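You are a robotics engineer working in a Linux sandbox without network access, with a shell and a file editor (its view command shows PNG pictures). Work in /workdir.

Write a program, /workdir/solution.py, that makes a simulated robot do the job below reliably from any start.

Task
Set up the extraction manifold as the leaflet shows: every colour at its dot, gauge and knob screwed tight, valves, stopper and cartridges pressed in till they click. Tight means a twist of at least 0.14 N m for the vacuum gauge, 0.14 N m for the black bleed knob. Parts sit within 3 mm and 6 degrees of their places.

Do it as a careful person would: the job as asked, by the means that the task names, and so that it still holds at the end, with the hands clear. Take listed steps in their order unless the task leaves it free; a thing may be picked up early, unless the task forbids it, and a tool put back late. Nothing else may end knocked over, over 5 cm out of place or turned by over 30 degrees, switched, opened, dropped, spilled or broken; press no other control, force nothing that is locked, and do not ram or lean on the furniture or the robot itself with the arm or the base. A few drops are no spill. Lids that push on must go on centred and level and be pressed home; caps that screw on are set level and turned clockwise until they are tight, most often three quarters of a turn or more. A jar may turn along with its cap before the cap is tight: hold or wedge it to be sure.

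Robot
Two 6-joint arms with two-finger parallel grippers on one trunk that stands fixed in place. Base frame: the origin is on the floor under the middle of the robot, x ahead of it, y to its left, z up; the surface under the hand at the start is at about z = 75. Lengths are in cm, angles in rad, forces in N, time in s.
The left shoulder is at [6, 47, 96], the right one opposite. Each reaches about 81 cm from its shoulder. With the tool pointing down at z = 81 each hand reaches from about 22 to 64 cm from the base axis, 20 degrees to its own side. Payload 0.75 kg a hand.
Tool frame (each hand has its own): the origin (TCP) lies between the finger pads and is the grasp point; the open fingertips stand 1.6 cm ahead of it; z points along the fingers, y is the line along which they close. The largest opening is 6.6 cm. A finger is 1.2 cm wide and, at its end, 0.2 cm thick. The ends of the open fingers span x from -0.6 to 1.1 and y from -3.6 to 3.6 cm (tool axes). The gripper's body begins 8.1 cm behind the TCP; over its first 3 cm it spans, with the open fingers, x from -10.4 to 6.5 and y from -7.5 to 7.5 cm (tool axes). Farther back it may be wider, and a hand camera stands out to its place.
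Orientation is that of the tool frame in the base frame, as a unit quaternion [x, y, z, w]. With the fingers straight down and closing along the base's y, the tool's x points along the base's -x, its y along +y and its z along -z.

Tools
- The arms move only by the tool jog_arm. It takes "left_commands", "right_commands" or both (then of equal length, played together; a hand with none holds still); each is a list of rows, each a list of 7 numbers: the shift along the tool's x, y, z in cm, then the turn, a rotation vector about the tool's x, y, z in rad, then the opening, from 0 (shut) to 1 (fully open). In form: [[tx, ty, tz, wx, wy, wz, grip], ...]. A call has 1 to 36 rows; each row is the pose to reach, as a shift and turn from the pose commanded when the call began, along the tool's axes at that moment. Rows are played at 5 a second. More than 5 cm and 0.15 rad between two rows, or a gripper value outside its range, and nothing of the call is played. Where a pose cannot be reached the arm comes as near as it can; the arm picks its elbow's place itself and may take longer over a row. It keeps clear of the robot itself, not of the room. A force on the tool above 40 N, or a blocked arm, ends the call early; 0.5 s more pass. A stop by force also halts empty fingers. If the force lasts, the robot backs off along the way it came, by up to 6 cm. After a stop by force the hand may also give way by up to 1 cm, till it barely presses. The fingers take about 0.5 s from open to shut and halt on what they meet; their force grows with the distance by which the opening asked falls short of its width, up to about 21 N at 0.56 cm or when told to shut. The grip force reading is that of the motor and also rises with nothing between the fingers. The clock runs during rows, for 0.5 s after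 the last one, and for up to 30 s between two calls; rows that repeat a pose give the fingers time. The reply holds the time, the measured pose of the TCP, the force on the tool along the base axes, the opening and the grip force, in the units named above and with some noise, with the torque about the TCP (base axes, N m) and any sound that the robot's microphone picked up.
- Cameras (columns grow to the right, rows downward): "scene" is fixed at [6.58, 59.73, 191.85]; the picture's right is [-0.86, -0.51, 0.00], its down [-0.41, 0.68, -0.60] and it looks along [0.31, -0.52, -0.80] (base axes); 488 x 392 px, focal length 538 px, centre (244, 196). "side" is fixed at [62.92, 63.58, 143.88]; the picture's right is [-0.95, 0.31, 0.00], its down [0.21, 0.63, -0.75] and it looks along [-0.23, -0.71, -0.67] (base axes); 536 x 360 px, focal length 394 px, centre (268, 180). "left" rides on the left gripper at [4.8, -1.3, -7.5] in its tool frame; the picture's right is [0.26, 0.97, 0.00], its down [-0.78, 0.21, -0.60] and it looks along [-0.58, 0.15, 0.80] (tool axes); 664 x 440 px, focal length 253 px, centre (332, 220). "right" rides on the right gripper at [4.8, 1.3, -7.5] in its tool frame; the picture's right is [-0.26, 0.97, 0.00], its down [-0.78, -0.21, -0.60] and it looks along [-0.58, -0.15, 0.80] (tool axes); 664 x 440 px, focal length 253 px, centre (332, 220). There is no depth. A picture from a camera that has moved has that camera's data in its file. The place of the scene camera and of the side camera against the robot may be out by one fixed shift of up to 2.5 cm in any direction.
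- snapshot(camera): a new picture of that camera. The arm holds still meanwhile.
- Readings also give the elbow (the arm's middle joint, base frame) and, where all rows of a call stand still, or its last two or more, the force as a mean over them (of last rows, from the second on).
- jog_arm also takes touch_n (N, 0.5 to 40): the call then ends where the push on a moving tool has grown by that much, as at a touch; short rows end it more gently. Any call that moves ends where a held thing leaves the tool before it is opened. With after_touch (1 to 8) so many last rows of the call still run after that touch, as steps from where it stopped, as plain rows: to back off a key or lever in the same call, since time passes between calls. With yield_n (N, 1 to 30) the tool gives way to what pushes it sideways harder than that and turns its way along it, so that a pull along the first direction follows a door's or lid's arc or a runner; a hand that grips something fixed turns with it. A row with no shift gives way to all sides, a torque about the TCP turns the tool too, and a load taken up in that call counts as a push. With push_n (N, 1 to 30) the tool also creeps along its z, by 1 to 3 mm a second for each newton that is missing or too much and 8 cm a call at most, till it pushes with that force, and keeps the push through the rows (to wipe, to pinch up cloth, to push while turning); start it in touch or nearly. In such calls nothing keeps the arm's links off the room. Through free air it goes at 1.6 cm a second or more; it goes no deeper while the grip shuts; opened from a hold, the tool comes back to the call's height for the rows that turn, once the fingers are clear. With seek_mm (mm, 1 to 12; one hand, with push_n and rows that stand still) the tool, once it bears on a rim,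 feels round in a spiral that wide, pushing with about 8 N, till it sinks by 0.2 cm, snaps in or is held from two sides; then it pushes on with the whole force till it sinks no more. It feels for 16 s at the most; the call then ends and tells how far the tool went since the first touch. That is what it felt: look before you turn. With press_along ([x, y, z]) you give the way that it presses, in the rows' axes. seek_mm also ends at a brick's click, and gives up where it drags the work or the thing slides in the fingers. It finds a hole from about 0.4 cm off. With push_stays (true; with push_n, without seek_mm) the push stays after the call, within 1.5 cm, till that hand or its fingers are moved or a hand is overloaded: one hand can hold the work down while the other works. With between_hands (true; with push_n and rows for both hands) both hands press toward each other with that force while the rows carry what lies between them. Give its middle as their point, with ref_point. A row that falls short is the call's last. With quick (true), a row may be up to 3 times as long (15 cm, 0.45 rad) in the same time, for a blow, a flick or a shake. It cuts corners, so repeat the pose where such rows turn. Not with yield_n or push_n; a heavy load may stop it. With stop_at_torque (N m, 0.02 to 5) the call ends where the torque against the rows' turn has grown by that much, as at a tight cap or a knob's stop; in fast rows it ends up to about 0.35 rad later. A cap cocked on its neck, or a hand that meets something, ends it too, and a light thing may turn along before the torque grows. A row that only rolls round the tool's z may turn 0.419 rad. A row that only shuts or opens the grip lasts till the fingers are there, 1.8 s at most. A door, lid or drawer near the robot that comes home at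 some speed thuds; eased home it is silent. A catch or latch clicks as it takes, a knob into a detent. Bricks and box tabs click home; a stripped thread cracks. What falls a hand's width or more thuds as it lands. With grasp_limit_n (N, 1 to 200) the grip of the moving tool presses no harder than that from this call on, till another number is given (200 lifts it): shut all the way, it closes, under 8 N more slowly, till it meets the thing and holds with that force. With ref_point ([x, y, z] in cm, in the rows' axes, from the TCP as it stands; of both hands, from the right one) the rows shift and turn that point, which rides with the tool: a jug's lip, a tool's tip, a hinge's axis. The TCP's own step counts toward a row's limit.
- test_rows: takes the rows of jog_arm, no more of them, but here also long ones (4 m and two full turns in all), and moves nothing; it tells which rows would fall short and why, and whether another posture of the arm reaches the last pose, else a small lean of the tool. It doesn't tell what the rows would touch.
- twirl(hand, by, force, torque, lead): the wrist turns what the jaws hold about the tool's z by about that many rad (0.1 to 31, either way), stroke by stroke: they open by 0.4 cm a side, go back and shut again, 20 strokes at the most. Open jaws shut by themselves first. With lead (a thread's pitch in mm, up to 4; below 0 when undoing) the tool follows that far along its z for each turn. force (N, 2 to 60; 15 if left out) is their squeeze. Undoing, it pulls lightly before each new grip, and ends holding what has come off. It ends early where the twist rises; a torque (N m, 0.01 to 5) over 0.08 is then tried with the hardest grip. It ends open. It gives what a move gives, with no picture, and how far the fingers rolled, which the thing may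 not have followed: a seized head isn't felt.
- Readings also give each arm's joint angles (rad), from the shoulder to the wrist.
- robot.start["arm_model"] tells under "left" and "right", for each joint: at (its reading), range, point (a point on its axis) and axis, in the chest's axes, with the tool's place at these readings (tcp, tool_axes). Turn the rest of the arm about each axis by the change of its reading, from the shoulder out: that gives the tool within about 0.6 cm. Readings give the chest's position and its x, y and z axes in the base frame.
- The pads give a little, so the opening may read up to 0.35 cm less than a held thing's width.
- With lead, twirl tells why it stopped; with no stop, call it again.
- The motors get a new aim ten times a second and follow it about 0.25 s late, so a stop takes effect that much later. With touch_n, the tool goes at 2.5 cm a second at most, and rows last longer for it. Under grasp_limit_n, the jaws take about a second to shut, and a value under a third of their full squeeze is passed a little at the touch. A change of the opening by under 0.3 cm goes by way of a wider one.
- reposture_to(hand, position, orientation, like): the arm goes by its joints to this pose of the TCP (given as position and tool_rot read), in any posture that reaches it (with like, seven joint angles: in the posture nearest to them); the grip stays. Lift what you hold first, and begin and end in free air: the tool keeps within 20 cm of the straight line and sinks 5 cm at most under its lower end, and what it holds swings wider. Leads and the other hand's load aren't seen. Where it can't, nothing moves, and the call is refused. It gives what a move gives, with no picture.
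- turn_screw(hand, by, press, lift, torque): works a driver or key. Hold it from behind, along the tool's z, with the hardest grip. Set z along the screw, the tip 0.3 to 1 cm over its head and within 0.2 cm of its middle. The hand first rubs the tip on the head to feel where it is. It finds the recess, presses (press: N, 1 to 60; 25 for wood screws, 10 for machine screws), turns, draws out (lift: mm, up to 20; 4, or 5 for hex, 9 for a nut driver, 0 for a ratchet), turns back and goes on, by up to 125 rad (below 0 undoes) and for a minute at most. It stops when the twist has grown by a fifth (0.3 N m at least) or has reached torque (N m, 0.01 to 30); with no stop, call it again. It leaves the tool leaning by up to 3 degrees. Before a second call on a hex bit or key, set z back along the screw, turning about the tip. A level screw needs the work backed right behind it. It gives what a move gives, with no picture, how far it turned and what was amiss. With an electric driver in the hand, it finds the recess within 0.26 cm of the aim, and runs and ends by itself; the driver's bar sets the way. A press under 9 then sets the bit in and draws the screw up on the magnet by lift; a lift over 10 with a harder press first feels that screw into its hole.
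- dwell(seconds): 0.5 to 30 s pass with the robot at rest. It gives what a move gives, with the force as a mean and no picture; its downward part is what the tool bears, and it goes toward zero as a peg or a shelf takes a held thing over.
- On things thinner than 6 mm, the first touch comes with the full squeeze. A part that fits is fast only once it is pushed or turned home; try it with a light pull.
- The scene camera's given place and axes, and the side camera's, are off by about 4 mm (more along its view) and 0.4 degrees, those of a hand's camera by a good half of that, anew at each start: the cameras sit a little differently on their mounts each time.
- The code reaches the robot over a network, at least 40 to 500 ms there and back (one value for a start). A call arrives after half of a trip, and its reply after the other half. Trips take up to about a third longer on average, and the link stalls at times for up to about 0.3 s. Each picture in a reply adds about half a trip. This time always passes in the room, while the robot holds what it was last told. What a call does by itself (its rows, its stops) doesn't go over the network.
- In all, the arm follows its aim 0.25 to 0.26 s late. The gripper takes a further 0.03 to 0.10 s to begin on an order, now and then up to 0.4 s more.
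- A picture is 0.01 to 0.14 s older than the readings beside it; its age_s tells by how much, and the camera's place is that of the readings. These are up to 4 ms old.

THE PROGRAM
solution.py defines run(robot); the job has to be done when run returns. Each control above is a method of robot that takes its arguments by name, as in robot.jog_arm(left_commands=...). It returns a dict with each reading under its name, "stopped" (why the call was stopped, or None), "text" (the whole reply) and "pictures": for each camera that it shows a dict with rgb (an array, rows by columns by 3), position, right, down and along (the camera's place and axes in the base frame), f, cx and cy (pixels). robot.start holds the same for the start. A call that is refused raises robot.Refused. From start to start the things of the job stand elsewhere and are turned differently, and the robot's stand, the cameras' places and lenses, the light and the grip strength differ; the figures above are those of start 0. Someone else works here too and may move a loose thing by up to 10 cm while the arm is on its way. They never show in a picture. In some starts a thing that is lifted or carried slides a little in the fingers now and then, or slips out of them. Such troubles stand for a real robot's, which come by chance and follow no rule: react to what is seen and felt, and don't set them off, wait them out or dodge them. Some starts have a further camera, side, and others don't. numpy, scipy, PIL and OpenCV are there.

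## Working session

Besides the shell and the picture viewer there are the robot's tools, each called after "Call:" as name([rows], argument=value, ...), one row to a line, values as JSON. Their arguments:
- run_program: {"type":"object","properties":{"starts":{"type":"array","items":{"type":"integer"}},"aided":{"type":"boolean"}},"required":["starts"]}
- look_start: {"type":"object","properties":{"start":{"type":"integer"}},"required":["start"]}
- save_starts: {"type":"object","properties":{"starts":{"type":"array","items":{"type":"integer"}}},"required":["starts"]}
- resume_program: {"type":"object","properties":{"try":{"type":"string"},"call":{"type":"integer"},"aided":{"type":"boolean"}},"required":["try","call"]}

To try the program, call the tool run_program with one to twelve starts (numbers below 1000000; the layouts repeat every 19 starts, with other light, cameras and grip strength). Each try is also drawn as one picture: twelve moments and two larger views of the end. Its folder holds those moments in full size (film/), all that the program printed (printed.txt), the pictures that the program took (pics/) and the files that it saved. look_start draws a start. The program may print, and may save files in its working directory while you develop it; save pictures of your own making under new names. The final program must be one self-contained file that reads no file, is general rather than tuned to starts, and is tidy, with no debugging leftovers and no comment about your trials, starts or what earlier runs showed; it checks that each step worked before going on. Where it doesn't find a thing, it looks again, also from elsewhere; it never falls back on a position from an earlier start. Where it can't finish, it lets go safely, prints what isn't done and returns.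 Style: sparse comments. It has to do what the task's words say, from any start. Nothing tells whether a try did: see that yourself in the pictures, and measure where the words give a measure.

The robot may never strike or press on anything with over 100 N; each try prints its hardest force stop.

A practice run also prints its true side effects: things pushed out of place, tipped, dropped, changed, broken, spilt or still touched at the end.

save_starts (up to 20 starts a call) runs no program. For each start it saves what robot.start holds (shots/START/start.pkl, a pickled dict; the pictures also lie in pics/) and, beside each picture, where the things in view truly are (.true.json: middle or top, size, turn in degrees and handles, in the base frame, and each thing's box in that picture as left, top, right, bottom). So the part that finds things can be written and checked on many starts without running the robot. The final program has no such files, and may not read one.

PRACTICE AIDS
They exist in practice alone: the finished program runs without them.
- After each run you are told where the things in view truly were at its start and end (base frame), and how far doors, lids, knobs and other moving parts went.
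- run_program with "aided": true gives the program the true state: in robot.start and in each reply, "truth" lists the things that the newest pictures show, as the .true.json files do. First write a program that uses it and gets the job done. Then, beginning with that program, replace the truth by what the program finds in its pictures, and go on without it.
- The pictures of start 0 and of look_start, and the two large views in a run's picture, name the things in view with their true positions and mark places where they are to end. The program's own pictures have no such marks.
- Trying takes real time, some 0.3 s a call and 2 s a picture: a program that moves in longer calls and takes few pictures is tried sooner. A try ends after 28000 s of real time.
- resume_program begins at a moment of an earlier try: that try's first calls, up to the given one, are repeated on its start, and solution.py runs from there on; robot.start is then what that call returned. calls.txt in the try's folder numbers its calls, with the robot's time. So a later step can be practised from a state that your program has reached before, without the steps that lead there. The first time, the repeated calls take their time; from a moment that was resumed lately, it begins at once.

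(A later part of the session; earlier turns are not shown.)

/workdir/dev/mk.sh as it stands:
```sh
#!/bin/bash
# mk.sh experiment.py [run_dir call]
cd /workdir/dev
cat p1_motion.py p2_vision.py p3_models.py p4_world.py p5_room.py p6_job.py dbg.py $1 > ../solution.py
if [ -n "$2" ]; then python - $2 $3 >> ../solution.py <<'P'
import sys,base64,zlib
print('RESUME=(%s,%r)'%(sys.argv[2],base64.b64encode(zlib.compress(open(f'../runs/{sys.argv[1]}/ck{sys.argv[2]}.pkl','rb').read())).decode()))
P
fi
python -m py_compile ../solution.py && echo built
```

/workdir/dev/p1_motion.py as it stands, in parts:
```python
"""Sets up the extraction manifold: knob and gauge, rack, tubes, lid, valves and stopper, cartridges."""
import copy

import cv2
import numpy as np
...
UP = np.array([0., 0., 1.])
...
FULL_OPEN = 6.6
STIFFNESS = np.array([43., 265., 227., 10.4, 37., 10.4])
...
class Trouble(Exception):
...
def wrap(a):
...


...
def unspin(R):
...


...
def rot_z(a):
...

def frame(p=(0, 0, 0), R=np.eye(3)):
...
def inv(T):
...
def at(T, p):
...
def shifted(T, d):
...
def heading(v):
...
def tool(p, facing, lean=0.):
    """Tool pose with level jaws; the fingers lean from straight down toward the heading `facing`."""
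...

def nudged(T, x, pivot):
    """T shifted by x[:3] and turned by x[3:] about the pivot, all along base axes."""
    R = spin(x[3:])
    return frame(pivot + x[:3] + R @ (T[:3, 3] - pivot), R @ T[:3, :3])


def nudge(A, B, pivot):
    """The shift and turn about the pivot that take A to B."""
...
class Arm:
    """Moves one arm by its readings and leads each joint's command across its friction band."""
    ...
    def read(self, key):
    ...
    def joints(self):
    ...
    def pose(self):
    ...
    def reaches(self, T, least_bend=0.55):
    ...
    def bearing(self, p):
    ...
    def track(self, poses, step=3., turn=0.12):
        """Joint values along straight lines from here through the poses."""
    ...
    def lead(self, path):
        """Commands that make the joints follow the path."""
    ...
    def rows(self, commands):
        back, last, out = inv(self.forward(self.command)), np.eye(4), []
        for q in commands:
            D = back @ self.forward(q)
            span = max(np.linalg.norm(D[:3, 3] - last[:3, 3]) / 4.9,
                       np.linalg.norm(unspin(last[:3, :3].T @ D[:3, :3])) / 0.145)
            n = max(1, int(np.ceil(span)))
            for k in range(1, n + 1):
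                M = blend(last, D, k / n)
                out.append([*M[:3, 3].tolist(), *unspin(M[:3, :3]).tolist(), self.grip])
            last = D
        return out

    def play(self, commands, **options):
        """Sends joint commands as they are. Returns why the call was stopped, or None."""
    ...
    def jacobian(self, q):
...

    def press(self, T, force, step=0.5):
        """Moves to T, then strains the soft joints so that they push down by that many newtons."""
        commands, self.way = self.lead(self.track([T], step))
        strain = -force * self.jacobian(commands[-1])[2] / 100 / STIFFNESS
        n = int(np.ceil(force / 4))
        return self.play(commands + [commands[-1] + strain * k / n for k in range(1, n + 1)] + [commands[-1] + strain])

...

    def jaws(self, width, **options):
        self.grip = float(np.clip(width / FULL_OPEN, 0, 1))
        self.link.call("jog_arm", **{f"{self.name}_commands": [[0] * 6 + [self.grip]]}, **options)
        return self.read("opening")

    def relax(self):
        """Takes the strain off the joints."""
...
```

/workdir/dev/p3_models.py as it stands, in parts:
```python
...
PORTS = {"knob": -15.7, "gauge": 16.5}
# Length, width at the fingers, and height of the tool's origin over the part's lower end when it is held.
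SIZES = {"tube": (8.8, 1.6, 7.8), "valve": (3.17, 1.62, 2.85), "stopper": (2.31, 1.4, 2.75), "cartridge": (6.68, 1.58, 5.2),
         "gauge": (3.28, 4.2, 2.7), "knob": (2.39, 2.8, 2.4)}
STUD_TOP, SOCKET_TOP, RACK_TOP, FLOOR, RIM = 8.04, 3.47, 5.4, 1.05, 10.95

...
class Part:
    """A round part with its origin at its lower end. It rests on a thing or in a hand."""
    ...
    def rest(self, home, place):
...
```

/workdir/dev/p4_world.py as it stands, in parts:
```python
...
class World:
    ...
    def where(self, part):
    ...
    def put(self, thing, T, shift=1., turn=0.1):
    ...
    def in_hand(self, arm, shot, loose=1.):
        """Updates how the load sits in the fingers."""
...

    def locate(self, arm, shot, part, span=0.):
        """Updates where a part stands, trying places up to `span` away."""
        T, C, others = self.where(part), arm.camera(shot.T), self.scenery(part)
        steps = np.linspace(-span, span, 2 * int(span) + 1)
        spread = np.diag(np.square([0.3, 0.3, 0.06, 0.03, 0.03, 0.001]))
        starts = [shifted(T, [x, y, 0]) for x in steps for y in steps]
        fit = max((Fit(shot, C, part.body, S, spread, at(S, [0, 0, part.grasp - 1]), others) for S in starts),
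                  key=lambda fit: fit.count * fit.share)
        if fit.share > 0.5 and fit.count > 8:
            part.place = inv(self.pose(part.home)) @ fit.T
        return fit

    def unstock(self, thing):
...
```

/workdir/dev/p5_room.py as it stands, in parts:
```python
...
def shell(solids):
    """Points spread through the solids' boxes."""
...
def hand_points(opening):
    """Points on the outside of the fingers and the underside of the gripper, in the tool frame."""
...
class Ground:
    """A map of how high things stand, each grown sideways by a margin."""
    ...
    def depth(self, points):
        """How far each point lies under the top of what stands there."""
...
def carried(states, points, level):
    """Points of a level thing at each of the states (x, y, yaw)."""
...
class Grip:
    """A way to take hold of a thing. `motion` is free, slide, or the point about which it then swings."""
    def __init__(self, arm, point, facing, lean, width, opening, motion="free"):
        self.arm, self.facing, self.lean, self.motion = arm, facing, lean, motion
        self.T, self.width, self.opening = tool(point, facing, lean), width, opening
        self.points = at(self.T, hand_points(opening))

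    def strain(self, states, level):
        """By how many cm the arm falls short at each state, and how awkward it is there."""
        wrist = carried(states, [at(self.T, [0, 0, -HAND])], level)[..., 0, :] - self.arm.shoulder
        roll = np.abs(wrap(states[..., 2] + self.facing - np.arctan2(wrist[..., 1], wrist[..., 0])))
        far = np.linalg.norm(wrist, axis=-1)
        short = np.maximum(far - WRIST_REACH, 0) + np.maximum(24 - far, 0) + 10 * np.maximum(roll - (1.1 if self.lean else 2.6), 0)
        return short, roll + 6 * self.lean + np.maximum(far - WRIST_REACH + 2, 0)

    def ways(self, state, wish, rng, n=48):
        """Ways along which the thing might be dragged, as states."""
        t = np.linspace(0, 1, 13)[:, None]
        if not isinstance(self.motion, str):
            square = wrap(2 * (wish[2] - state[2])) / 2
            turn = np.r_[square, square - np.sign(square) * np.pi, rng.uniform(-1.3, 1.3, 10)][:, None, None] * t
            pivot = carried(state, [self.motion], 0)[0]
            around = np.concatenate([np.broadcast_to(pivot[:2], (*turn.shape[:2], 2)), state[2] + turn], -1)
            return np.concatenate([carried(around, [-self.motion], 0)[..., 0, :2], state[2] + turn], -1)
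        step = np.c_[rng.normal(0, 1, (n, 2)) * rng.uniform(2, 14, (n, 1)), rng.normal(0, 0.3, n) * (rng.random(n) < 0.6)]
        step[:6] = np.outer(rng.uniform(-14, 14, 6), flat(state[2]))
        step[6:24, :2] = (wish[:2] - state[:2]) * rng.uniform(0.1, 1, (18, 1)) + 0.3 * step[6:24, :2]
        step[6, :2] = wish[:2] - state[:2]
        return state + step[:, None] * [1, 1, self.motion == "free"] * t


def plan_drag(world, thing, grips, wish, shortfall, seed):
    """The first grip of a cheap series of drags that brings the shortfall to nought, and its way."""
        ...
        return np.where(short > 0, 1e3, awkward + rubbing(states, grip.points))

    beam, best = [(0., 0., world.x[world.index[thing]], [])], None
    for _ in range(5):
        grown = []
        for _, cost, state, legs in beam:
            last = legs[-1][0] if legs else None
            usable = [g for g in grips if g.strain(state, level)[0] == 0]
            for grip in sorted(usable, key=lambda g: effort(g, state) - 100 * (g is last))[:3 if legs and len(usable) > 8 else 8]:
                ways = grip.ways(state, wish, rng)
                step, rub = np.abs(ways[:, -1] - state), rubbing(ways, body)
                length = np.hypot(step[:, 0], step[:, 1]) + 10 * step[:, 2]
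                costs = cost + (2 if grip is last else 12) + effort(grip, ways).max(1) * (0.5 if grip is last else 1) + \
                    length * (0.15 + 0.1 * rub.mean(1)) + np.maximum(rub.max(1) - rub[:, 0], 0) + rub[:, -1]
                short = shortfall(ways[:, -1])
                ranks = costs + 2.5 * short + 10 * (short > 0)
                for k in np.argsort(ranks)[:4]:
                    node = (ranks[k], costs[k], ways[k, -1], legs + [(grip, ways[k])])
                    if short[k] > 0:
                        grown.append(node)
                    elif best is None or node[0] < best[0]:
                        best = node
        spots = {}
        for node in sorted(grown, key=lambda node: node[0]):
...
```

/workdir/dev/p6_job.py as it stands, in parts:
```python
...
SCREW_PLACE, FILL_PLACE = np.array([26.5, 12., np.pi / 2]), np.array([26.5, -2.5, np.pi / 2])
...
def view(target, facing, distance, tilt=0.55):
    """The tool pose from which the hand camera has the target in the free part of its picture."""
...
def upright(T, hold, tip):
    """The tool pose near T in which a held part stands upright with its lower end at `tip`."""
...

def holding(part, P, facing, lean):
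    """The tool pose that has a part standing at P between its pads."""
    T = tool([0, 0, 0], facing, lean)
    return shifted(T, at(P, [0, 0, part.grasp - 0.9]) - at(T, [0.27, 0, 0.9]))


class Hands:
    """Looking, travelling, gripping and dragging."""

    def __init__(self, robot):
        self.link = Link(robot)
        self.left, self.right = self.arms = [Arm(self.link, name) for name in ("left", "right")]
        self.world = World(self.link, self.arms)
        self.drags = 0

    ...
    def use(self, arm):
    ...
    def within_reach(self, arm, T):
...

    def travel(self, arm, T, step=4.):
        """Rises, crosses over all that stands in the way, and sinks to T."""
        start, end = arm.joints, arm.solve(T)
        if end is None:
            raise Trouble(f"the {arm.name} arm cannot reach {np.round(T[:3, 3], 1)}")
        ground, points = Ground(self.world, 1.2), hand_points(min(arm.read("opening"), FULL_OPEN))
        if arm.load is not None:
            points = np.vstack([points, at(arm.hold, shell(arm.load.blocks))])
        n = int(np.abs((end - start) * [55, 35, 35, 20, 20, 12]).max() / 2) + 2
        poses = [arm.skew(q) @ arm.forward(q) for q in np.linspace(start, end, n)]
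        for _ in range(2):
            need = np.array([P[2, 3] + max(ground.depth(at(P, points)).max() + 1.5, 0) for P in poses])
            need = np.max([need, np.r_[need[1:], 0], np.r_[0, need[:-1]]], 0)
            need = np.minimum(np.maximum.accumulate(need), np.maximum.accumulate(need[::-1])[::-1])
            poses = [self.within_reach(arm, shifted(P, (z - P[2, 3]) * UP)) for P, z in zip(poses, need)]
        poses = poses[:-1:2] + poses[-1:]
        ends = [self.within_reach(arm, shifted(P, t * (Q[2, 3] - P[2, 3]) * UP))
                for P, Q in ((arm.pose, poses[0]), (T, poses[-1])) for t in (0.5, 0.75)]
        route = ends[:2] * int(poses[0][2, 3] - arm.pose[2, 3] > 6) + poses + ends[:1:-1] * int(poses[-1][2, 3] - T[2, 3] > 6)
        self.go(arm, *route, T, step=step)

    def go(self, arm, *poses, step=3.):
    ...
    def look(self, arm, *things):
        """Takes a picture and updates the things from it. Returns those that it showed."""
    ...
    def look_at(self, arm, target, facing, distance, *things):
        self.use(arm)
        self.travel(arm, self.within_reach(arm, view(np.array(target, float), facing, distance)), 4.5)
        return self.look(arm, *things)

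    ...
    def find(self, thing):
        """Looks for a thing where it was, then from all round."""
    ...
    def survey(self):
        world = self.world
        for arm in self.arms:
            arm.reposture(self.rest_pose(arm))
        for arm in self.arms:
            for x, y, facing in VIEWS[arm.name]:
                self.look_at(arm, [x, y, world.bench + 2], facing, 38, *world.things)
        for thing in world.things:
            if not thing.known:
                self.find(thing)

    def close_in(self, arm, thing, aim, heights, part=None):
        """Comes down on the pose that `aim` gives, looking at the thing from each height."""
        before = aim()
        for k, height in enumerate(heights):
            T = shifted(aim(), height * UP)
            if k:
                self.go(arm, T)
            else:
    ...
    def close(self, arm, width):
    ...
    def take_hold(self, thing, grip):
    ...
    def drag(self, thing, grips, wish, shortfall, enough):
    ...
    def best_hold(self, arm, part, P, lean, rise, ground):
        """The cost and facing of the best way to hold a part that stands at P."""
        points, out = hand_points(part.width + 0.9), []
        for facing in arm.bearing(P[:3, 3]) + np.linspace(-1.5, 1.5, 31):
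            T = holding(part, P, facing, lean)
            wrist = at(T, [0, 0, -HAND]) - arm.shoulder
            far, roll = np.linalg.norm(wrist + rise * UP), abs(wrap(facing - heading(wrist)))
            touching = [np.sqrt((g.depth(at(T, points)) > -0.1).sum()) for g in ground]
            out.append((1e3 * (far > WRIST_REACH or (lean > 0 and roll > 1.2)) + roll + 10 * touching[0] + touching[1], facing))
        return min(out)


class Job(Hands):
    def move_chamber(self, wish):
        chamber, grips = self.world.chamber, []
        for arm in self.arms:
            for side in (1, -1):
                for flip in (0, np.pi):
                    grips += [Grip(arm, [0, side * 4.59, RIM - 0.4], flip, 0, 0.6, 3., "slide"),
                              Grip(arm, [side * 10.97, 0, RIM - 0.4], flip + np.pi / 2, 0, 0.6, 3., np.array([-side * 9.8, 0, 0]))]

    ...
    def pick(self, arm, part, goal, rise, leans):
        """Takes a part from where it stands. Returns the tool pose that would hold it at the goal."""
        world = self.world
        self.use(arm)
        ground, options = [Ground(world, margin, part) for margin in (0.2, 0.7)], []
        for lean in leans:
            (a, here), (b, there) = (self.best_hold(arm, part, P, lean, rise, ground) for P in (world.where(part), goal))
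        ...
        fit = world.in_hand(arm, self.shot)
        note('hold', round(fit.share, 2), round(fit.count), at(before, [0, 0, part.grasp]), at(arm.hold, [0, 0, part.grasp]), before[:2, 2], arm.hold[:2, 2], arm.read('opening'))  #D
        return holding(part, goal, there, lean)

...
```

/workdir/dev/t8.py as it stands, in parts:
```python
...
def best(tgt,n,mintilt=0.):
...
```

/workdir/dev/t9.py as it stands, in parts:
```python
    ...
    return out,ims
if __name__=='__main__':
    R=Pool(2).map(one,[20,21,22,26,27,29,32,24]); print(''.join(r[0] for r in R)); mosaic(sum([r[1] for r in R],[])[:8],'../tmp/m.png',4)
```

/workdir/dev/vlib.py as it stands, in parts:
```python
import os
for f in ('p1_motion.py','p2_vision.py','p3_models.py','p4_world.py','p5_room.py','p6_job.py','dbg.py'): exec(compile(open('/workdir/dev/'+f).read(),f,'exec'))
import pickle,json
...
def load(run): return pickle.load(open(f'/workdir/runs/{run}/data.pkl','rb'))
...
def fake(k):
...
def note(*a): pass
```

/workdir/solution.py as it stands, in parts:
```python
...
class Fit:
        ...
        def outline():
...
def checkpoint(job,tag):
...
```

View /workdir/tmp/m.png

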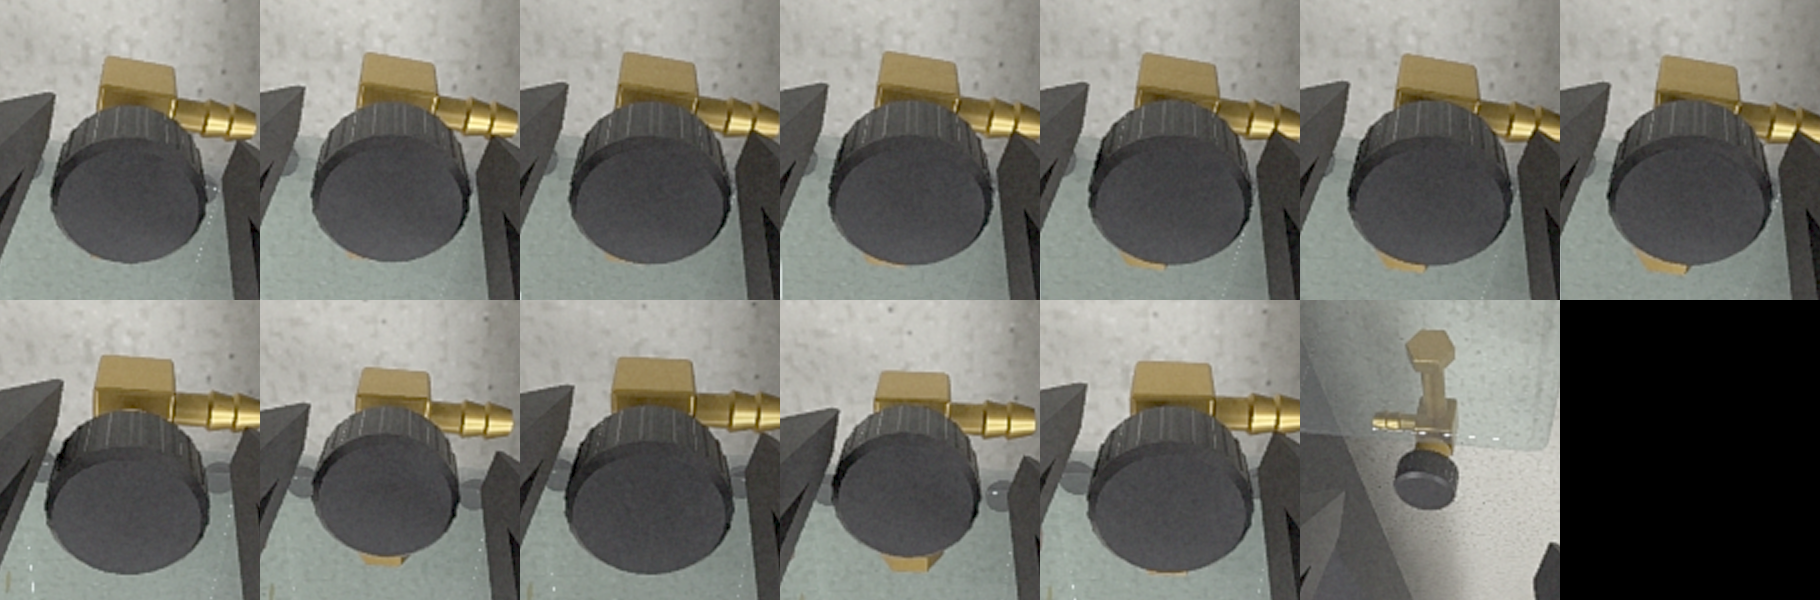

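```bash
cd /workdir/dev
python - <<'E'
s=open('p1_motion.py').read()
a=s.index('    def press('); b=s.index('    def jaws(')
s=s[:a]+'''    def press(self, T, force, then=(), step=0.5):
        """Moves to T, strains the soft joints to push down by that many newtons, and goes on under that push."""
        n = len(self.track([T], step))
        commands, self.way = self.lead(self.track([T, *then], step))
        rising = np.linspace(0, force, int(force / 4) + 2)[1:]
        forces = np.r_[np.zeros(n), rising, np.full(len(commands) - n + 1, force)]
        commands = commands[:n] + commands[n - 1:n] * len(rising) + commands[n:] + commands[-1:]
        return self.play([q - f * self.jacobian(q)[2] / 100 / STIFFNESS for q, f in zip(commands, forces)])

    def roll(self, to, step=0.4, **options):
        """Turns the last joint alone."""
        commands = np.linspace(self.command, np.r_[self.command[:5], to], int(abs(to - self.command[5]) / step) + 2)[1:]
        for part in np.array_split(commands, int(abs(to - self.command[5]) / 2.9) + 1):
            stopped = self.play(part, **options)
            if stopped:
                return stopped
        return None

'''+s[b:]
s=s.replace('''            span = max(np.linalg.norm(D[:3, 3] - last[:3, 3]) / 4.9,
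                       np.linalg.norm(unspin(last[:3, :3].T @ D[:3, :3])) / 0.145)
''','''            rolls_only = np.allclose(D[:3, 2:], np.eye(4)[:3, 2:], atol=1e-9)
            span = max(np.linalg.norm(D[:3, 3] - last[:3, 3]) / 4.9,
                       np.linalg.norm(unspin(last[:3, :3].T @ D[:3, :3])) / (0.41 if rolls_only else 0.145))
''')
s=s.replace('''def nudged(T''','''def pinch(p, facing, lean=0., across=0.27):
    """The same, with the middle of the pads at p."""
    T = tool([0, 0, 0], facing, lean)
    return shifted(T, p - at(T, [across, 0, 0.9]))


def nudged(T''')
open('p1_motion.py','w').write(s)

s=open('p3_models.py').read()
a=s.index('# Length, width at'); b=s.index('STUD_TOP, SOCKET_TOP')
s=s[:a]+'''# Length, width at the fingers, and how far over its lower end the pads take a part.
SIZES = {"tube": (8.8, 1.6, 7.2), "valve": (3.17, 1.62, 2.), "stopper": (2.31, 1.4, 1.9), "cartridge": (6.68, 1.58, 4.9),
         "gauge": (3.28, 4.2, 2.1), "knob": (2.39, 2.8, 1.6)}
'''+s[b:]
open('p3_models.py','w').write(s)

s=open('p4_world.py').read()
s=s.replace("def locate(self, arm, shot, part, span=0.):","def locate(self, arm, shot, part, span=0., side=0.3, height=0.06):")
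s=s.replace("[0.3, 0.3, 0.06, 0.03, 0.03, 0.001]","[side, side, height, 0.1 * side, 0.1 * side, 0.001]").replace("part.grasp - 1]","part.grasp]")
open('p4_world.py','w').write(s)

s=open('p5_room.py').read()
s=s.replace("self.T, self.width, self.opening = tool(point, facing, lean), width, opening","self.T, self.width, self.opening = pinch(np.array(point, float), facing, lean), width, opening")
s=s.replace('''                short = shortfall(ways[:, -1])
''','''                if grip.motion == "slide":
                    arm_of_pull = np.sin(np.arctan2(*(ways[:, -1] - state)[:, 1::-1].T) - state[2] - heading(grip.T[:2, 3]))
                    costs += np.minimum(length, 5) * np.maximum(np.abs(arm_of_pull) * np.hypot(*grip.T[:2, 3]) - 1.8, 0)
                short = shortfall(ways[:, -1])
''')
s=s.replace("if not isinstance(self.motion, str):","if self.motion not in (\"free\", \"slide\"):").replace("[-self.motion]","[np.negative(self.motion)]")
s=s.replace("[:3 if legs and len(usable) > 8 else 8]","[:3 if legs and len(usable) > 30 else 12]")
s=s.replace("(1.1 if self.lean else 2.6)","(1.1 if self.lean else 2.7)")
open('p5_room.py','w').write(s)

s=open('p6_job.py').read()
a=s.index('def holding('); b=s.index('class Hands:')
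s=s[:a]+'''def holding(part, P, facing, lean):
    """The tool pose that has a part standing at P between its pads."""
    return pinch(at(P, [0, 0, part.grasp]), facing, lean, 0.05 if part.kind in PORTS else 0.27)


'''+s[b:]
s=s.replace('''        self.travel(arm, self.within_reach(arm, view(np.array(target, float), facing, distance)), 4.5)
''','''        self.travel(arm, self.clear(arm, view(np.array(target, float), facing, distance)), 4.5)
''')
s=s.replace('''    def travel(self''','''    def outline(self, arm):
        points = hand_points(min(arm.read("opening"), FULL_OPEN))
        return points if arm.load is None else np.vstack([points, at(arm.hold, shell(arm.load.blocks))])

    def clear(self, arm, T):
        """T, or a pose near it that is within reach and over all that stands there."""
        ground = Ground(self.world, 1.2)
        for _ in range(2):
            T = self.within_reach(arm, shifted(T, max(ground.depth(at(T, self.outline(arm))).max() + 1.5, 0) * UP))
        return T

    def travel(self''')
s=s.replace('''        ground, points = Ground(self.world, 1.2), hand_points(min(arm.read("opening"), FULL_OPEN))
        if arm.load is not None:
            points = np.vstack([points, at(arm.hold, shell(arm.load.blocks))])
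''','''        ground, points = Ground(self.world, 1.2), self.outline(arm)
''')
s=s.replace('''        for thing in world.things:
            if not thing.known:
                self.find(thing)
''','''        for thing in world.things:
            if not thing.known:
                self.find(thing)
        for arm, holder in ((self.right, world.valves), (self.left, world.tubes)):
            self.use(arm)
            p = at(world.pose(holder), [0, 0, 24]) - [8, 0, 0]
            for turn in (-2., -0.7, 0.7, 2.):
                self.travel(arm, self.within_reach(arm, tool(p, arm.bearing(p) + turn)))
                self.look(arm, *(thing for thing in world.things if not thing.loose))
            note('mount', arm.errors[21:24], np.sqrt(np.diag(world.P))[world.index[arm][21:24]])  #D
''')
a=s.index('class Job(')
s=s[:a]+'''    def pick(self, arm, part, goal, rise):
        """Takes a part from where it stands. Returns a tool pose that would hold it at the goal."""
        world = self.world
        self.use(arm)
        ground, options = [Ground(world, margin, part) for margin in (0.2, 0.7)], []
        for lean in np.arange(0, 0.75, 0.07):
            (a, here), (b, there) = (self.best_hold(arm, part, P, lean, r, ground) for P, r in zip((world.where(part), goal), rise))
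            options.append((a + b + 8 * lean, lean, here, there))
        cost, lean, here, there = min(options)
        note('pick', part.name, round(cost, 1), lean, round(here, 2), round(there, 2))  #D
        if cost > 1e3:
            raise Trouble(f"the {part.name} is out of reach")
        arm.jaws(part.width + 1.3)
        self.close_in(arm, part.home, lambda: holding(part, world.where(part), here, lean), (10, 3.2), part)
        self.close(arm, part.width)
        self.lift(arm, part, world.where(part), rise[0])
        part.rest(None, part.place)
        return holding(part, goal, there, lean)

    def lift(self, arm, load, P, rise):
        arm.load, arm.hold = load, inv(arm.pose) @ P
        before = arm.hold  #D
        self.go(arm, self.within_reach(arm, shifted(arm.pose, rise * UP)), step=1.5)
        self.look(arm)
        fit = self.world.in_hand(arm, self.shot)
        note('hold', round(fit.share, 2), round(fit.count), nudge(before, arm.hold, np.zeros(3)), arm.read('opening'))  #D

    def bring(self, arm, thing, aim, heights, tolerance=0.1):
        """Carries the load over its place and lowers it, looking from each height. `aim` gives the tool's pose for a height."""
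        world = self.world

        def miss():
            tips = [[0, 0, 0]] if isinstance(arm.load, Part) else [[x, 0, 0] for x in (-10, 10)]
            off = at(arm.pose @ arm.hold, tips) - at(aim(0) @ arm.hold, tips)
            note('miss', *off)  #D
            return np.abs(off[:, :2]).max()

        self.travel(arm, self.within_reach(arm, aim(heights[0])))
        for height in heights[1:]:
            self.look(arm, thing)
            fit = world.in_hand(arm, self.shot, 0.5)
            note('bring', round(fit.share, 2), round(fit.count), fit.x if fit.count else None)  #D
            self.go(arm, self.within_reach(arm, aim(height)), step=1.)
        for _ in range(3):
            if miss() < tolerance:
                break
            self.go(arm, aim(heights[-1] + 0.7), aim(heights[-1]), step=0.4)

    def let_go(self, arm, width):
        arm.relax()
        arm.jaws(width, grasp_limit_n=200)
        arm.load = None

    def rise(self, arm, height):
        self.go(arm, self.within_reach(arm, shifted(arm.pose, height * UP)), step=1.5)


class Job(Hands):
    def move_chamber(self, wish):
        chamber, grips, z = self.world.chamber, [], RIM - 1.3
        for arm, side, flip in itertools.product(self.arms, (1, -1), (0, np.pi)):
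            grips += [Grip(arm, [x, side * 4.59, z], flip, 0, 0.6, 3., "slide") for x in (-6, 0, 6)]
            grips += [Grip(arm, [side * 10.97, 0, z], flip + np.pi / 2, 0, 0.6, 3., motion) for motion in ("slide", (-side * 9.8, 0, 0))]

        def shortfall(states):
            off = states - wish
            return np.maximum(np.hypot(off[..., 0], off[..., 1]) - 0.3, 0) + 15 * np.maximum(np.abs(wrap(2 * off[..., 2])) - 0.3, 0)

        self.drag(chamber, grips, wish, shortfall, 1.8)

    def find_knob(self):
        world, arm = self.world, self.left
        knob = world.parts["knob"] = Part("knob")
        knob.rest(world.stand, frame([-3.5, 0, world.stand.seat]))
        for turn in (0.9, -0.9):
            p = at(world.where(knob), [0, 0, 2])
            self.look_at(arm, p, arm.bearing(p) + turn, 22, world.stand)
            fit = world.locate(arm, self.shot, knob, 2.)
            note('knob', round(fit.share, 2), round(fit.count), knob.place[:3, 3], knob.place[:2, 2])  #D

    def part_aim(self, arm, thing, place, T):
        return lambda height: upright(T, arm.hold, at(self.world.pose(thing), place) + height * UP)

    def screw(self, name):
        world, arm, chamber = self.world, self.left, self.world.chamber
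        part, stud = world.parts[name], np.array([PORTS[name], 0, STUD_TOP])
        T = self.pick(arm, part, world.pose(chamber) @ frame(stud), (1.8, 1.))
        T = frame(T[:3, 3], rot_z(arm.bearing(T[:3, 3]) + 1.1 - heading(-T[:2, 0])) @ T[:3, :3])
        aim = self.part_aim(arm, chamber, stud, T)
        self.bring(arm, chamber, aim, (6, 1.5, 0.3))
        pivot = at(world.pose(chamber), stud)
        arm.press(aim(-0.25), 3, [nudged(aim(-0.25), np.r_[0, 0, 0, 0, 0, -a], pivot) for a in np.arange(1, 22) * 0.11])
        note('started', at(inv(world.pose(chamber)) @ arm.pose @ arm.hold, [0, 0, 0]) - stud)  #D
        part.rest(chamber, frame(stud - 0.25 * UP))
        for _ in range(12):
            self.let_go(arm, part.width + 1.1)
            arm.roll(-2.6)
            self.look(arm, chamber)
            fit = world.locate(arm, self.shot, part, 0, 0.05, 0.3)
            p = at(world.where(part), [0, 0, part.grasp + 0.05])
            T = pinch(p, arm.bearing(p) + 2.6, 0, 0)
            note('stroke', round(fit.share, 2), part.place[:3, 3] - stud, nudge(T, arm.pose, p))  #D
            if np.abs(nudge(T, arm.pose, p) * [1, 1, 0.6, 5, 5, 0]).max() > 0.15:
                self.go(arm, shifted(T, 0.6 * UP), T, step=0.5)
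            arm.jaws(0, grasp_limit_n=10)
            if arm.roll(2.6, 0.25, stop_at_torque=0.1):
                break
        arm.jaws(0, grasp_limit_n=200)
        for _ in range(8):
            before = arm.joints[5]
            arm.roll(before + 0.036)
            note('tighten', arm.joints[5] - before, arm.command[5] - arm.joints[5], arm.read('ft_torque'))  #D
            if arm.command[5] - arm.joints[5] > 0.029:
                break
        self.let_go(arm, part.width + 1.1)
        self.rise(arm, 5)
        self.look(arm, chamber)
        fit = world.locate(arm, self.shot, part, 0, 0.05, 0.3)
        note('screwed', round(fit.share, 2), part.place[:3, 3] - stud)  #D

    def fetch(self, thing, drags, lifts):
        """Drags the rack or the lid until a hand can lift it and set it on the chamber, and lifts it."""
        world = self.world
        lifts = [g for g in lifts if g.strain(world.x[world.index[world.chamber]], world.bench + RIM + 1)[0] == 0]

        def shortfalls(states):
            ground = Ground(world, 1., thing)
            return np.array([g.strain(states, world.bench + 7)[0] +
                             np.sqrt((ground.depth(carried(states, g.points, world.bench - 0.1)) > 0).sum(-1)) for g in lifts])

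        wish = world.x[world.index[world.chamber]] + [17, 0, 0]
        self.drag(thing, drags, wish, lambda states: shortfalls(states).min(0), 0.8)
        state, goal = world.x[world.index[thing]], world.x[world.index[world.chamber]]
        awkward = [g.strain(state, world.bench)[1] + 2 * g.strain(goal, world.bench + RIM)[1] for g in lifts]
        grip = lifts[np.argmin(10 * shortfalls(state) + awkward)]
        note('lift', thing.name, grip.arm.name, grip.facing, shortfalls(state), np.array(awkward))  #D
        p = at(world.pose(world.chamber), [0, 0, 6])
        self.look_at(grip.arm, p, grip.arm.bearing(p), 28, world.chamber)
        self.take_hold(thing, grip)
        thing.known = False
        self.lift(grip.arm, thing, world.pose(thing), 2.5)
        return grip.arm

    def thing_aim(self, arm, level):
        return lambda height: self.world.pose(self.world.chamber) @ frame((level + height) * UP) @ inv(arm.hold)

    def set_rack(self):
        world, rack = self.world, self.world.rack
        drags = [Grip(arm, [end * 10.1, 0, 7.3], side * np.pi / 2, lean, 0.4, 2.4)
                 for arm, end, side, lean in itertools.product(self.arms, (1, -1), (1, -1), (0, 0.3, 0.55))]
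        lifts = [Grip(arm, [0, 0, RACK_TOP + 0.2], facing, 0, 3.9, 5.4) for arm in self.arms for facing in (0, np.pi)]
        arm = self.fetch(rack, drags, lifts)
        checkpoint(self, 'rack held')  #D
        aim = self.thing_aim(arm, RIM)
        self.bring(arm, world.chamber, aim, (2.5, 1.2, 0.4))
        self.go(arm, aim(-1.2), step=0.4)
        self.look(arm, world.chamber)
        fit = world.in_hand(arm, self.shot)
        note('entered', round(fit.share, 2), nudge(aim(-1.2) @ arm.hold, arm.pose @ arm.hold, (arm.pose @ arm.hold)[:3, 3]), fit.x)  #D
        self.go(arm, aim(FLOOR - RIM + 0.2), step=1.)
        note('down', nudge(aim(FLOOR - RIM) @ arm.hold, arm.pose @ arm.hold, (arm.pose @ arm.hold)[:3, 3]), arm.read('opening'))  #D
        self.let_go(arm, 4.3)
        note('open', arm.read('opening'))  #D
        rack.level = FLOOR
        world.put(rack, world.pose(world.chamber), 0.2, 0.02)
        self.rise(arm, 8)
        self.look(arm, rack, world.chamber)
'''
s=s.replace('''    def pick(self, arm, part, goal, rise):''','''    def pick(self, arm, part, goal, rise):''').replace("        return min(out)\n\n\n    def pick","        return min(out)\n\n    def pick")
open('p6_job.py','w').write(s)
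s=open('p1_motion.py').read()
s=s.replace("import copy\n","import copy\nimport itertools\n")
open('p1_motion.py','w').write(s)
E
cat > e6.py <<'E'
@guarded
def run(J):
    J.survey(); checkpoint(J,'survey')
    J.find_knob()
    J.move_chamber(SCREW_PLACE); checkpoint(J,'chamber')
    J.screw('knob'); checkpoint(J,'knob')
    J.screw('gauge'); checkpoint(J,'gauge')
    J.move_chamber(FILL_PLACE); checkpoint(J,'chamber2')
    J.set_rack(); checkpoint(J,'rack')
E
cat > t10.py <<'E'
from vlib import *
from multiprocessing import Pool
def simdrag(self,thing,grips,wish,shortfall,enough):
    W=self.world; o=f'{thing.name[:3]} {W.x[W.index[thing]].round(1)} '; t=time.time()
    for i in range(8):
        if shortfall(W.x[W.index[thing]])<=enough: break
        try: g,way=plan_drag(W,thing,grips,wish,shortfall,i)
        except Trouble as e: o+=' FAIL'; break
        ok=all(g.arm.reaches(frame([x,y,75],rot_z(a))@g.T,0.45) for x,y,a in way)
        o+=f'| {g.arm.name[0]} {g.motion[:2] if isinstance(g.motion,str) else "sw"} {g.T[0,3]:.0f} l{g.lean} c{plan_drag.best[0]:.0f} n{len(way)//12} {way[-1].round(1)}{"" if ok else " NOREACH"} '
        W.x[W.index[thing]]=way[-1]
    self.out+=re.sub(' +',' ',o)+f' {time.time()-t:.0f}s\n   '
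    if thing is not W.chamber: raise StopIteration
Hands.drag=simdrag
def one(k):
    J=fake(k); J.out=f'{k} '; W=J.world
    if 'c' in sys.argv[1]: J.move_chamber(SCREW_PLACE)
    W.x[W.index[W.chamber]]=FILL_PLACE*[1,1,np.sign(W.x[W.index[W.chamber]][2])]
    for n in PORTS: W.parts[n].rest(W.chamber,frame([PORTS[n],0,7.3]))
    try: 
        if 'r' in sys.argv[1]: J.set_rack()
    except StopIteration: pass
    W.rack.known=False; W.unstock(W.tubes)
    try: 
        if 'l' in sys.argv[1]: J.set_lid()
    except StopIteration: pass
    return J.out.strip()
import sys
if __name__=='__main__': print('\n'.join(Pool(2).map(one,range(19))))
E
python t10.py cr
```

```text
0 cha [37.4 -6.3 1. ] | r sl -6 l0 c32 n2 [30.4 10.9 1. ] | l sw 11 l0 c19 n3 [26.3 12.2 1.5]  4s
   rac [ 64.5 -13.2 1.5] | r fr -10 l0.55 c19 n1 [ 47.4 -15.5 1.6]  0s
1 cha [ 40.6 -10.9 2.1] | r sw -11 l0 c41 n1 [ 36. -12. 1.6] | r sl -11 l0 c27 n1 [26.5 12. 1.6]  6s
   rac [ 63.6 -17.9 -1.3] | r fr -10 l0.55 c18 n1 [ 54.5 -17. -1.3]  0s
2 cha [ 41.8 -17.8 -1.9] | r sw -11 l0 c43 n1 [ 38.3 -17.2 -1.6] | r sl 11 l0 c28 n1 [26.5 12. -1.6]  7s
   rac [ 66.6 -23.7 -1.6] | r fr 10 l0.55 c18 n1 [ 49.5 -26. -1.6] NOREACH  0s
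3 cha [32.9 -2.6 -0.9] | r sw 11 l0 c31 n1 [26.6 -4.9 -1.6] | l sl -11 l0 c16 n1 [26.5 12. -1.6]  3s
   rac [ 60.3 -18.1 -1.7] | r fr 10 l0 c15 n1 [ 49.3 -12.7 -1.5]  0s
4 cha [ 46. -11.4 1.9] | r sw -11 l0 c44 n1 [ 43.2 -11.8 1.6] | r sl 6 l0 c30 n1 [33.1 -2.4 1.6] | l sl 6 l0 c15 n1 [26.5 12. 1.6]  8s
   rac [ 66.4 -15.2 -1.6] | r fr 10 l0.55 c23 n2 [ 49.8 -12.1 -1.3]  0s
5 cha [ 41.8 -15.7 1.1] | r sw -11 l0 c45 n1 [ 46.4 -16.8 1.6] | r sl 6 l0 c31 n1 [34.6 -4.6 1.6] | l sl 6 l0 c15 n1 [26.5 12. 1.6]  8s
   rac [ 63.4 -28.7 -1.4] | r fr 10 l0.3 c16 n1 [ 57.1 -26.8 -1.1]  0s
6 cha [ 34.7 -14.8 0.1] | r sw -11 l0 c47 n1 [ 35.1 -10.4 -0.3] | r sw 11 l0 c34 n1 [ 25.7 -17.2 -1.6] | r sl 11 l0 c18 n1 [26.5 12. -1.6]  9s
   rac [ 60.6 -15.5 -1.8] | r fr 10 l0 c15 n1 [ 55. -18.6 -1.5]  0s
7 cha [ 42.3 -11.5 -1.7] | r sl -6 l0 c30 n1 [38.9 -7.5 -1.7] | l sl -6 l0 c17 n1 [26.5 12. -1.7]  3s
   rac [ 60.3 -27.7 0.9]  0s
8 cha [ 39.1 -14. 1. ] | r sw 11 l0 c34 n1 [ 32.7 -12.5 1.7] | r sl -11 l0 c17 n1 [26.5 12. 1.7]  5s
   rac [ 63.5 -15.4 -1.6] | r fr 10 l0.55 c19 n1 [ 46.4 -17.7 -1.6]  0s
9 cha [44.5 -8.8 -1.6] | r sl -0 l0 c30 n1 [33.5 -3.4 -1.6] | l sl -6 l0 c15 n1 [26.5 12. -1.6]  2s
   rac [ 58.5 -14.9 -1.6] | r fr 10 l0 c14 n1 [ 52.9 -18. -1.4]  0s
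10 cha [37.9 -8.8 0.5] | r sl 0 l0 c45 n1 [32.3 0.7 0.5] | l sw 11 l0 c30 n1 [23.8 5.7 1.6] | l sl -6 l0 c13 n1 [26.5 12. 1.6]  7s
   rac [ 42.7 -31.1 -2.9] | r fr 10 l0 c15 n1 [ 41.6 -30.7 -3.2]  0s
11 cha [34.1 -9.2 -1.4] | r sl 11 l0 c17 n1 [26.5 12. -1.4]  0s
   rac [ 56. -14.6 -1.2] | r fr 10 l0.3 c15 n1 [ 50.4 -17.7 -1. ]  0s
12 cha [43.4 -8.5 -2.3] | r sl -0 l0 c44 n1 [32.7 2.8 -2.3] | l sw -11 l0 c29 n1 [26.8 5.1 -1.6] | l sl -11 l0 c14 n1 [26.5 12. -1.6]  7s
   rac [ 65.6 -14.9 -1.5] | r fr 10 l0.55 c23 n2 [ 49.4 -12. -1.2]  0s
13 cha [ 31.7 -21.8 -1.6] | r sl 11 l0 c18 n1 [26.5 12. -1.6]  0s
   rac [ 54.9 -14. -1.6] | r fr 10 l0 c13 n1 [ 54.7 -18.3 -1.6]  0s
14 cha [44.2 -5.5 1.7] | r sl -6 l0 c30 n1 [38.4 -1. 1.7] | l sl 6 l0 c15 n1 [26.5 12. 1.7]  2s
   rac [ 61.8 -16.8 1.8] | r fr 10 l0.55 c18 n1 [ 53.8 -17.8 1.8]  0s
15 cha [40.8 -7.8 -1.5] | r sl 6 l0 c29 n1 [31.8 3.1 -1.5] | l sl -6 l0 c14 n1 [26.5 12. -1.5]  2s
   rac [ 56.8 -23.9 -1.6]  0s
16 cha [47. -6.3 -1.6] | r sl -0 l0 c30 n1 [23. 4.8 -1.6] | l sl 6 l0 c14 n1 [26.5 12. -1.6]  2s
   rac [ 65.8 -18.1 -1.3] | r fr 10 l0.55 c23 n2 [ 49. -13.9 -1.1]  0s
17 cha [ 42.1 -12.6 -1.7] | r sw 11 l0 c43 n1 [ 42.4 -12.7 -1.7] | r sl -6 l0 c30 n1 [35.7 -4.9 -1.7] | l sl -6 l0 c16 n1 [26.5 12. -1.7]  7s
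   rac [ 58.4 -26.7 1.3]  0s
18 cha [41. -8.7 1.4] | r sl -6 l0 c29 n1 [25.1 10.5 1.4]  3s
   rac [ 61.4 -14. 1.6] | r fr -10 l0.3 c18 n1 [44.2 -5.1 1.5]  0s
```

```bash
cd /workdir/dev; ./mk.sh e6.py
```

```text
built
```

Call:
run_program(starts=[0,2])

```text
start 0: the program ran to its end; ended at 442 s after 270 calls; force stops 0; side effects: none; picture: runs/014_start0/film.png
truly, at the start (base frame, cm): glass vacuum chamber middle [37.6, -6.0, 80.5], turned 60.0 degrees; white tube rack middle [64.5, -13.2, 79.3], turned 87.0 degrees; manifold lid middle [65.0, 11.6, 76.7], turned -91.0 degrees; red banded collection tube middle [60.8, 28.5, 79.8], turned -90.0 degrees; yellow banded collection tube middle [49.4, 28.5, 79.8], turned -90.0 degrees; green banded collection tube middle [64.6, 28.5, 79.8], turned -90.0 degrees; blue banded collection tube middle [53.2, 28.5, 79.8], turned -90.0 degrees; purple banded collection tube middle [57.0, 28.5, 79.8], turned -90.0 degrees; red flow valve middle [51.8, -33.0, 77.4], turned -90.0 degrees; red banded sorbent cartridge middle [65.1, -40.5, 78.8], turned -90.0 degrees; yellow flow valve middle [63.2, -33.0, 77.4], turned -90.0 degrees; yellow banded sorbent cartridge middle [57.5, -40.5, 78.8], turned -90.0 degrees; green flow valve middle [48.0, -33.0, 77.4], turned -90.0 degrees; green banded sorbent cartridge middle [53.7, -40.5, 78.8], turned -90.0 degrees; blue flow valve middle [67.0, -33.0, 77.4], turned -90.0 degrees; blue banded sorbent cartridge middle [61.3, -40.5, 78.8], turned -90.0 degrees
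truly, at the end (base frame, cm): glass vacuum chamber middle [25.7, -1.2, 80.5], turned 91.0 degrees; white tube rack middle [25.6, -1.7, 80.3], turned 91.0 degrees; manifold lid middle [65.0, 11.6, 76.7], turned -91.0 degrees; red banded collection tube middle [60.8, 28.5, 79.8], turned -90.0 degrees; yellow banded collection tube middle [49.4, 28.5, 79.8], turned -90.0 degrees; green banded collection tube middle [64.6, 28.5, 79.8], turned -90.0 degrees; blue banded collection tube middle [53.2, 28.5, 79.8], turned -90.0 degrees; purple banded collection tube middle [57.0, 28.5, 79.8], turned -90.0 degrees; red flow valve middle [51.8, -33.0, 77.4], turned -90.0 degrees; red banded sorbent cartridge middle [65.1, -40.5, 78.8], turned -90.0 degrees; yellow flow valve middle [63.2, -33.0, 77.4], turned -90.0 degrees; yellow banded sorbent cartridge middle [57.5, -40.5, 78.8], turned -90.0 degrees; green flow valve middle [48.0, -33.0, 77.4], turned -90.0 degrees; green banded sorbent cartridge middle [53.7, -40.5, 78.8], turned -90.0 degrees; blue flow valve middle [67.0, -33.0, 77.4], turned -90.0 degrees; blue banded sorbent cartridge middle [61.3, -40.5, 78.8], turned -90.0 degrees

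start 2: the program ran to its end; ended at 64 s after 37 calls; force stops 0; side effects: none; picture: runs/014_start2/film.png
truly, at the start (base frame, cm): glass vacuum chamber middle [41.7, -18.2, 80.5], turned -111.0 degrees; white tube rack middle [66.6, -23.7, 79.3], turned -91.0 degrees; manifold lid middle [63.0, 1.2, 76.7], turned -95.0 degrees; red banded collection tube middle [60.8, 18.5, 79.8], turned -90.0 degrees; yellow banded collection tube middle [49.4, 18.5, 79.8], turned -90.0 degrees; green banded collection tube middle [64.6, 18.5, 79.8], turned -90.0 degrees; blue banded collection tube middle [53.2, 18.5, 79.8], turned -90.0 degrees; purple banded collection tube middle [57.0, 18.5, 79.8], turned -90.0 degrees; red flow valve middle [51.8, -43.0, 77.4], turned -90.0 degrees; red banded sorbent cartridge middle [65.1, -50.5, 78.8], turned -90.0 degrees; yellow flow valve middle [63.2, -43.0, 77.4], turned -90.0 degrees; yellow banded sorbent cartridge middle [57.5, -50.5, 78.8], turned -90.0 degrees; green flow valve middle [48.0, -43.0, 77.4], turned -90.0 degrees; green banded sorbent cartridge middle [53.7, -50.5, 78.8], turned -90.0 degrees; blue flow valve middle [67.0, -43.0, 77.4], turned -90.0 degrees; blue banded sorbent cartridge middle [61.3, -50.5, 78.8], turned -90.0 degrees
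truly, at the end (base frame, cm): glass vacuum chamber middle [41.7, -18.2, 80.5], turned -111.0 degrees; white tube rack middle [66.6, -23.7, 79.3], turned -91.0 degrees; manifold lid middle [63.0, 1.2, 76.7], turned -95.0 degrees; red banded collection tube middle [60.8, 18.5, 79.8], turned -90.0 degrees; yellow banded collection tube middle [49.4, 18.5, 79.8], turned -90.0 degrees; green banded collection tube middle [64.6, 18.5, 79.8], turned -90.0 degrees; blue banded collection tube middle [53.2, 18.5, 79.8], turned -90.0 degrees; purple banded collection tube middle [57.0, 18.5, 79.8], turned -90.0 degrees; red flow valve middle [51.8, -43.0, 77.4], turned -90.0 degrees; red banded sorbent cartridge middle [65.1, -50.5, 78.8], turned -90.0 degrees; yellow flow valve middle [63.2, -43.0, 77.4], turned -90.0 degrees; yellow banded sorbent cartridge middle [57.5, -50.5, 78.8], turned -90.0 degrees; green flow valve middle [48.0, -43.0, 77.4], turned -90.0 degrees; green banded sorbent cartridge middle [53.7, -50.5, 78.8], turned -90.0 degrees; blue flow valve middle [67.0, -43.0, 77.4], turned -90.0 degrees; blue banded sorbent cartridge middle [61.3, -50.5, 78.8], turned -90.0 degrees
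ne 1564, in run
    J.survey(); checkpoint(J,'survey')
    ~~~~~~~~^^
  File "solution.py", line 1254, in survey
    self.find(thing)
    ~~~~~~~~~^^^^^^^
  File "solution.py", line 1243, in find
    raise Trouble(f"the {thing.name} is not to be seen")
<run_path>.Trouble: the rack is not to be seen
```

```bash
cd /workdir/dev; cat > nt.sh <<'E'
#!/bin/bash
# nt.sh run [exclude regex] [include regex]
cat /workdir/runs/$1/notes.txt | grep -Ev "${2:-XXXX}" | grep -E "${3:-.}" | sed -E 's/ +/ /g; s/\[ /[/g; s/ \]/]/g; s/([[ -])0\./\1./g' | cut -c1-${W:-220}
E
chmod +x nt.sh; ./nt.sh 014_start0 " look | locate | close "
```

```text
28/12 mount [.01 -.17 .05] [.05 .12 .14]
37/16 mount [.15 -.26 -.28] [.06 .12 .15]
37/16 == checkpoint 37 survey t=80.2
39/17 knob .41 5 [-3.5 . .5] [. .]
41/18 knob .96 18 [-2.41 -.4 .52] [. .]
41/18 drag chamber right [.27 4.59 10.55] 0 0 slide [36.7 -5.93 1.03] [28.3 1.86 1.03] 42.5 3
48/20 at [-.11 -.1 -.15]
51/20 dragged [1.3 -.82 -.35] .6
54/21 drag chamber left [10.97 -.27 10.55] 4.71 0 (-9.8, 0, 0) [29.33 1.21 1.05] [25.32 2.46 1.48] 28.7 2
61/23 at [.05 .08 -.05]
64/23 dragged [.58 .46 -.16] .6
67/24 drag chamber left [10.97 -.27 10.55] 4.71 0 slide [25.8 3.69 1.47] [26.5 12. 1.47] 14.27 1
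73/26 at [.08 -.01 .13]
76/26 dragged [-.08 -.51 -.07] .6
79/27 == checkpoint 79 chamber t=147.9
79/27 pick knob .0 .0 -.58 -1.22
85/29 at [.12 .29 -.08]
88/30 hold .97 20 [.02 .25 .01 -. -. -.] 2.66
90/31 bring 1.0 25 [.02 .02 -.01 . . .]
92/32 bring 1.0 25 [-.04 .02 -.02 . . -.]
93/32 miss [.17 .12 .13]
94/32 miss [-.13 .16 .12]
95/32 miss [-.06 .11 -.13]
97/32 started [.01 -.11 .13]
102/33 stroke .91 [-. -.01 -.22] [-.14 -.12 .15 -. -.01 -.03]
110/34 stroke .89 [-.01 .02 -.28] [.11 -.11 .04 -. -.01 -.02]
118/35 stroke .88 [-.03 .03 -.37] [.17 -.03 .02 . -.01 -.02]
127/36 stroke .87 [-.03 .02 -.44] [-.07 .2 -.52 .01 .01 -.02]
136/37 stroke .87 [-.04 .03 -.52] [-.18 .03 -.55 .01 -. -.03]
145/38 stroke .9 [-.05 .03 -.59] [.08 .17 -.47 . .01 -.02]
154/39 stroke .82 [-.05 .03 -.67] [-.16 .08 -.62 .01 -. -.03]
158/39 >> jog_arm stopped in row 8 (left hand): the torque grew by the amount asked; the commanded pose is now the measured one
160/39 tighten .0 .03 [.09, -.06, .22]
164/40 screwed .94 [-.06 .02 -.74]
164/40 == checkpoint 164 knob t=279.0
164/40 pick gauge .0 .0 -.52 -.75
170/42 at [-.42 -.06 -.18]
173/43 hold .43 24 [-. . . . . .] 4.06
175/44 bring .6 36 [.04 -.05 -.08 -.01 .02 .]
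177/45 bring .57 35 [.04 . -.03 . . -.]
178/45 miss [.01 -.02 .46]
179/45 started [.37 .33 -.52]
184/46 stroke .59 [.04 -. -.37] [-.34 .52 -.52 -.01 .01 .]
193/47 stroke .61 [.05 .03 -.42] [-.47 .38 -.64 .02 .02 -.04]
202/48 stroke .61 [.09 .05 -.5] [-.41 .32 -.58 .01 .02 -.03]
211/49 stroke .58 [.11 .08 -.58] [-.37 .31 -.5 .02 .01 -.04]
215/49 >> jog_arm stopped in row 10 (left hand): the torque grew by the amount asked; the commanded pose is now the measured one
217/49 tighten .0 .03 [.04, -.28, .15]
221/50 screwed .69 [.15 .09 -.61]
221/50 == checkpoint 221 gauge t=371.8
221/50 drag chamber right [-10.97 -.27 10.55] 4.71 0 slide [24.66 10.87 1.56] [26.5 -2.5 1.56] 15.42 1
228/52 at [.06 -.02 .07]
231/52 dragged [-.32 .47 -.03] .6
234/53 == checkpoint 234 chamber2 t=395.6
234/53 drag rack right [-10.1 .01 8.24] -1.57 .3 free [62.51 -13.87 1.51] [40.13 -16.37 1.51] 19.03 1
240/55 at [-.12 .04 -.08]
243/55 dragged [-.1 -.1 -.2] .36
246/56 lift rack right 0 [14.96 .] [17.4 1.63]
254/59 at [-.08 -.07 -.06]
257/60 hold .82 209 [.04 .19 . .01 -.01 -.] 3.96
257/60 == checkpoint 257 rack held t=427.3
259/61 bring .83 210 [-.01 .04 .01 . -. .]
261/62 bring .83 212 [-.01 -.02 -.03 -. -. -.]
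262/62 miss [-.1 -. .19] [-.21 -.01 .12]
263/62 miss [.08 -.01 .23] [-.05 -.01 .16]
265/63 entered .84 [.19 -.11 -.25 -.01 -.01 -.] [.02 -. -.02 -. -. .]
266/63 down [-.05 .03 .38 .01 . -.] 3.98
268/63 open 3.98
270/64 == checkpoint 270 rack t=442.1
```

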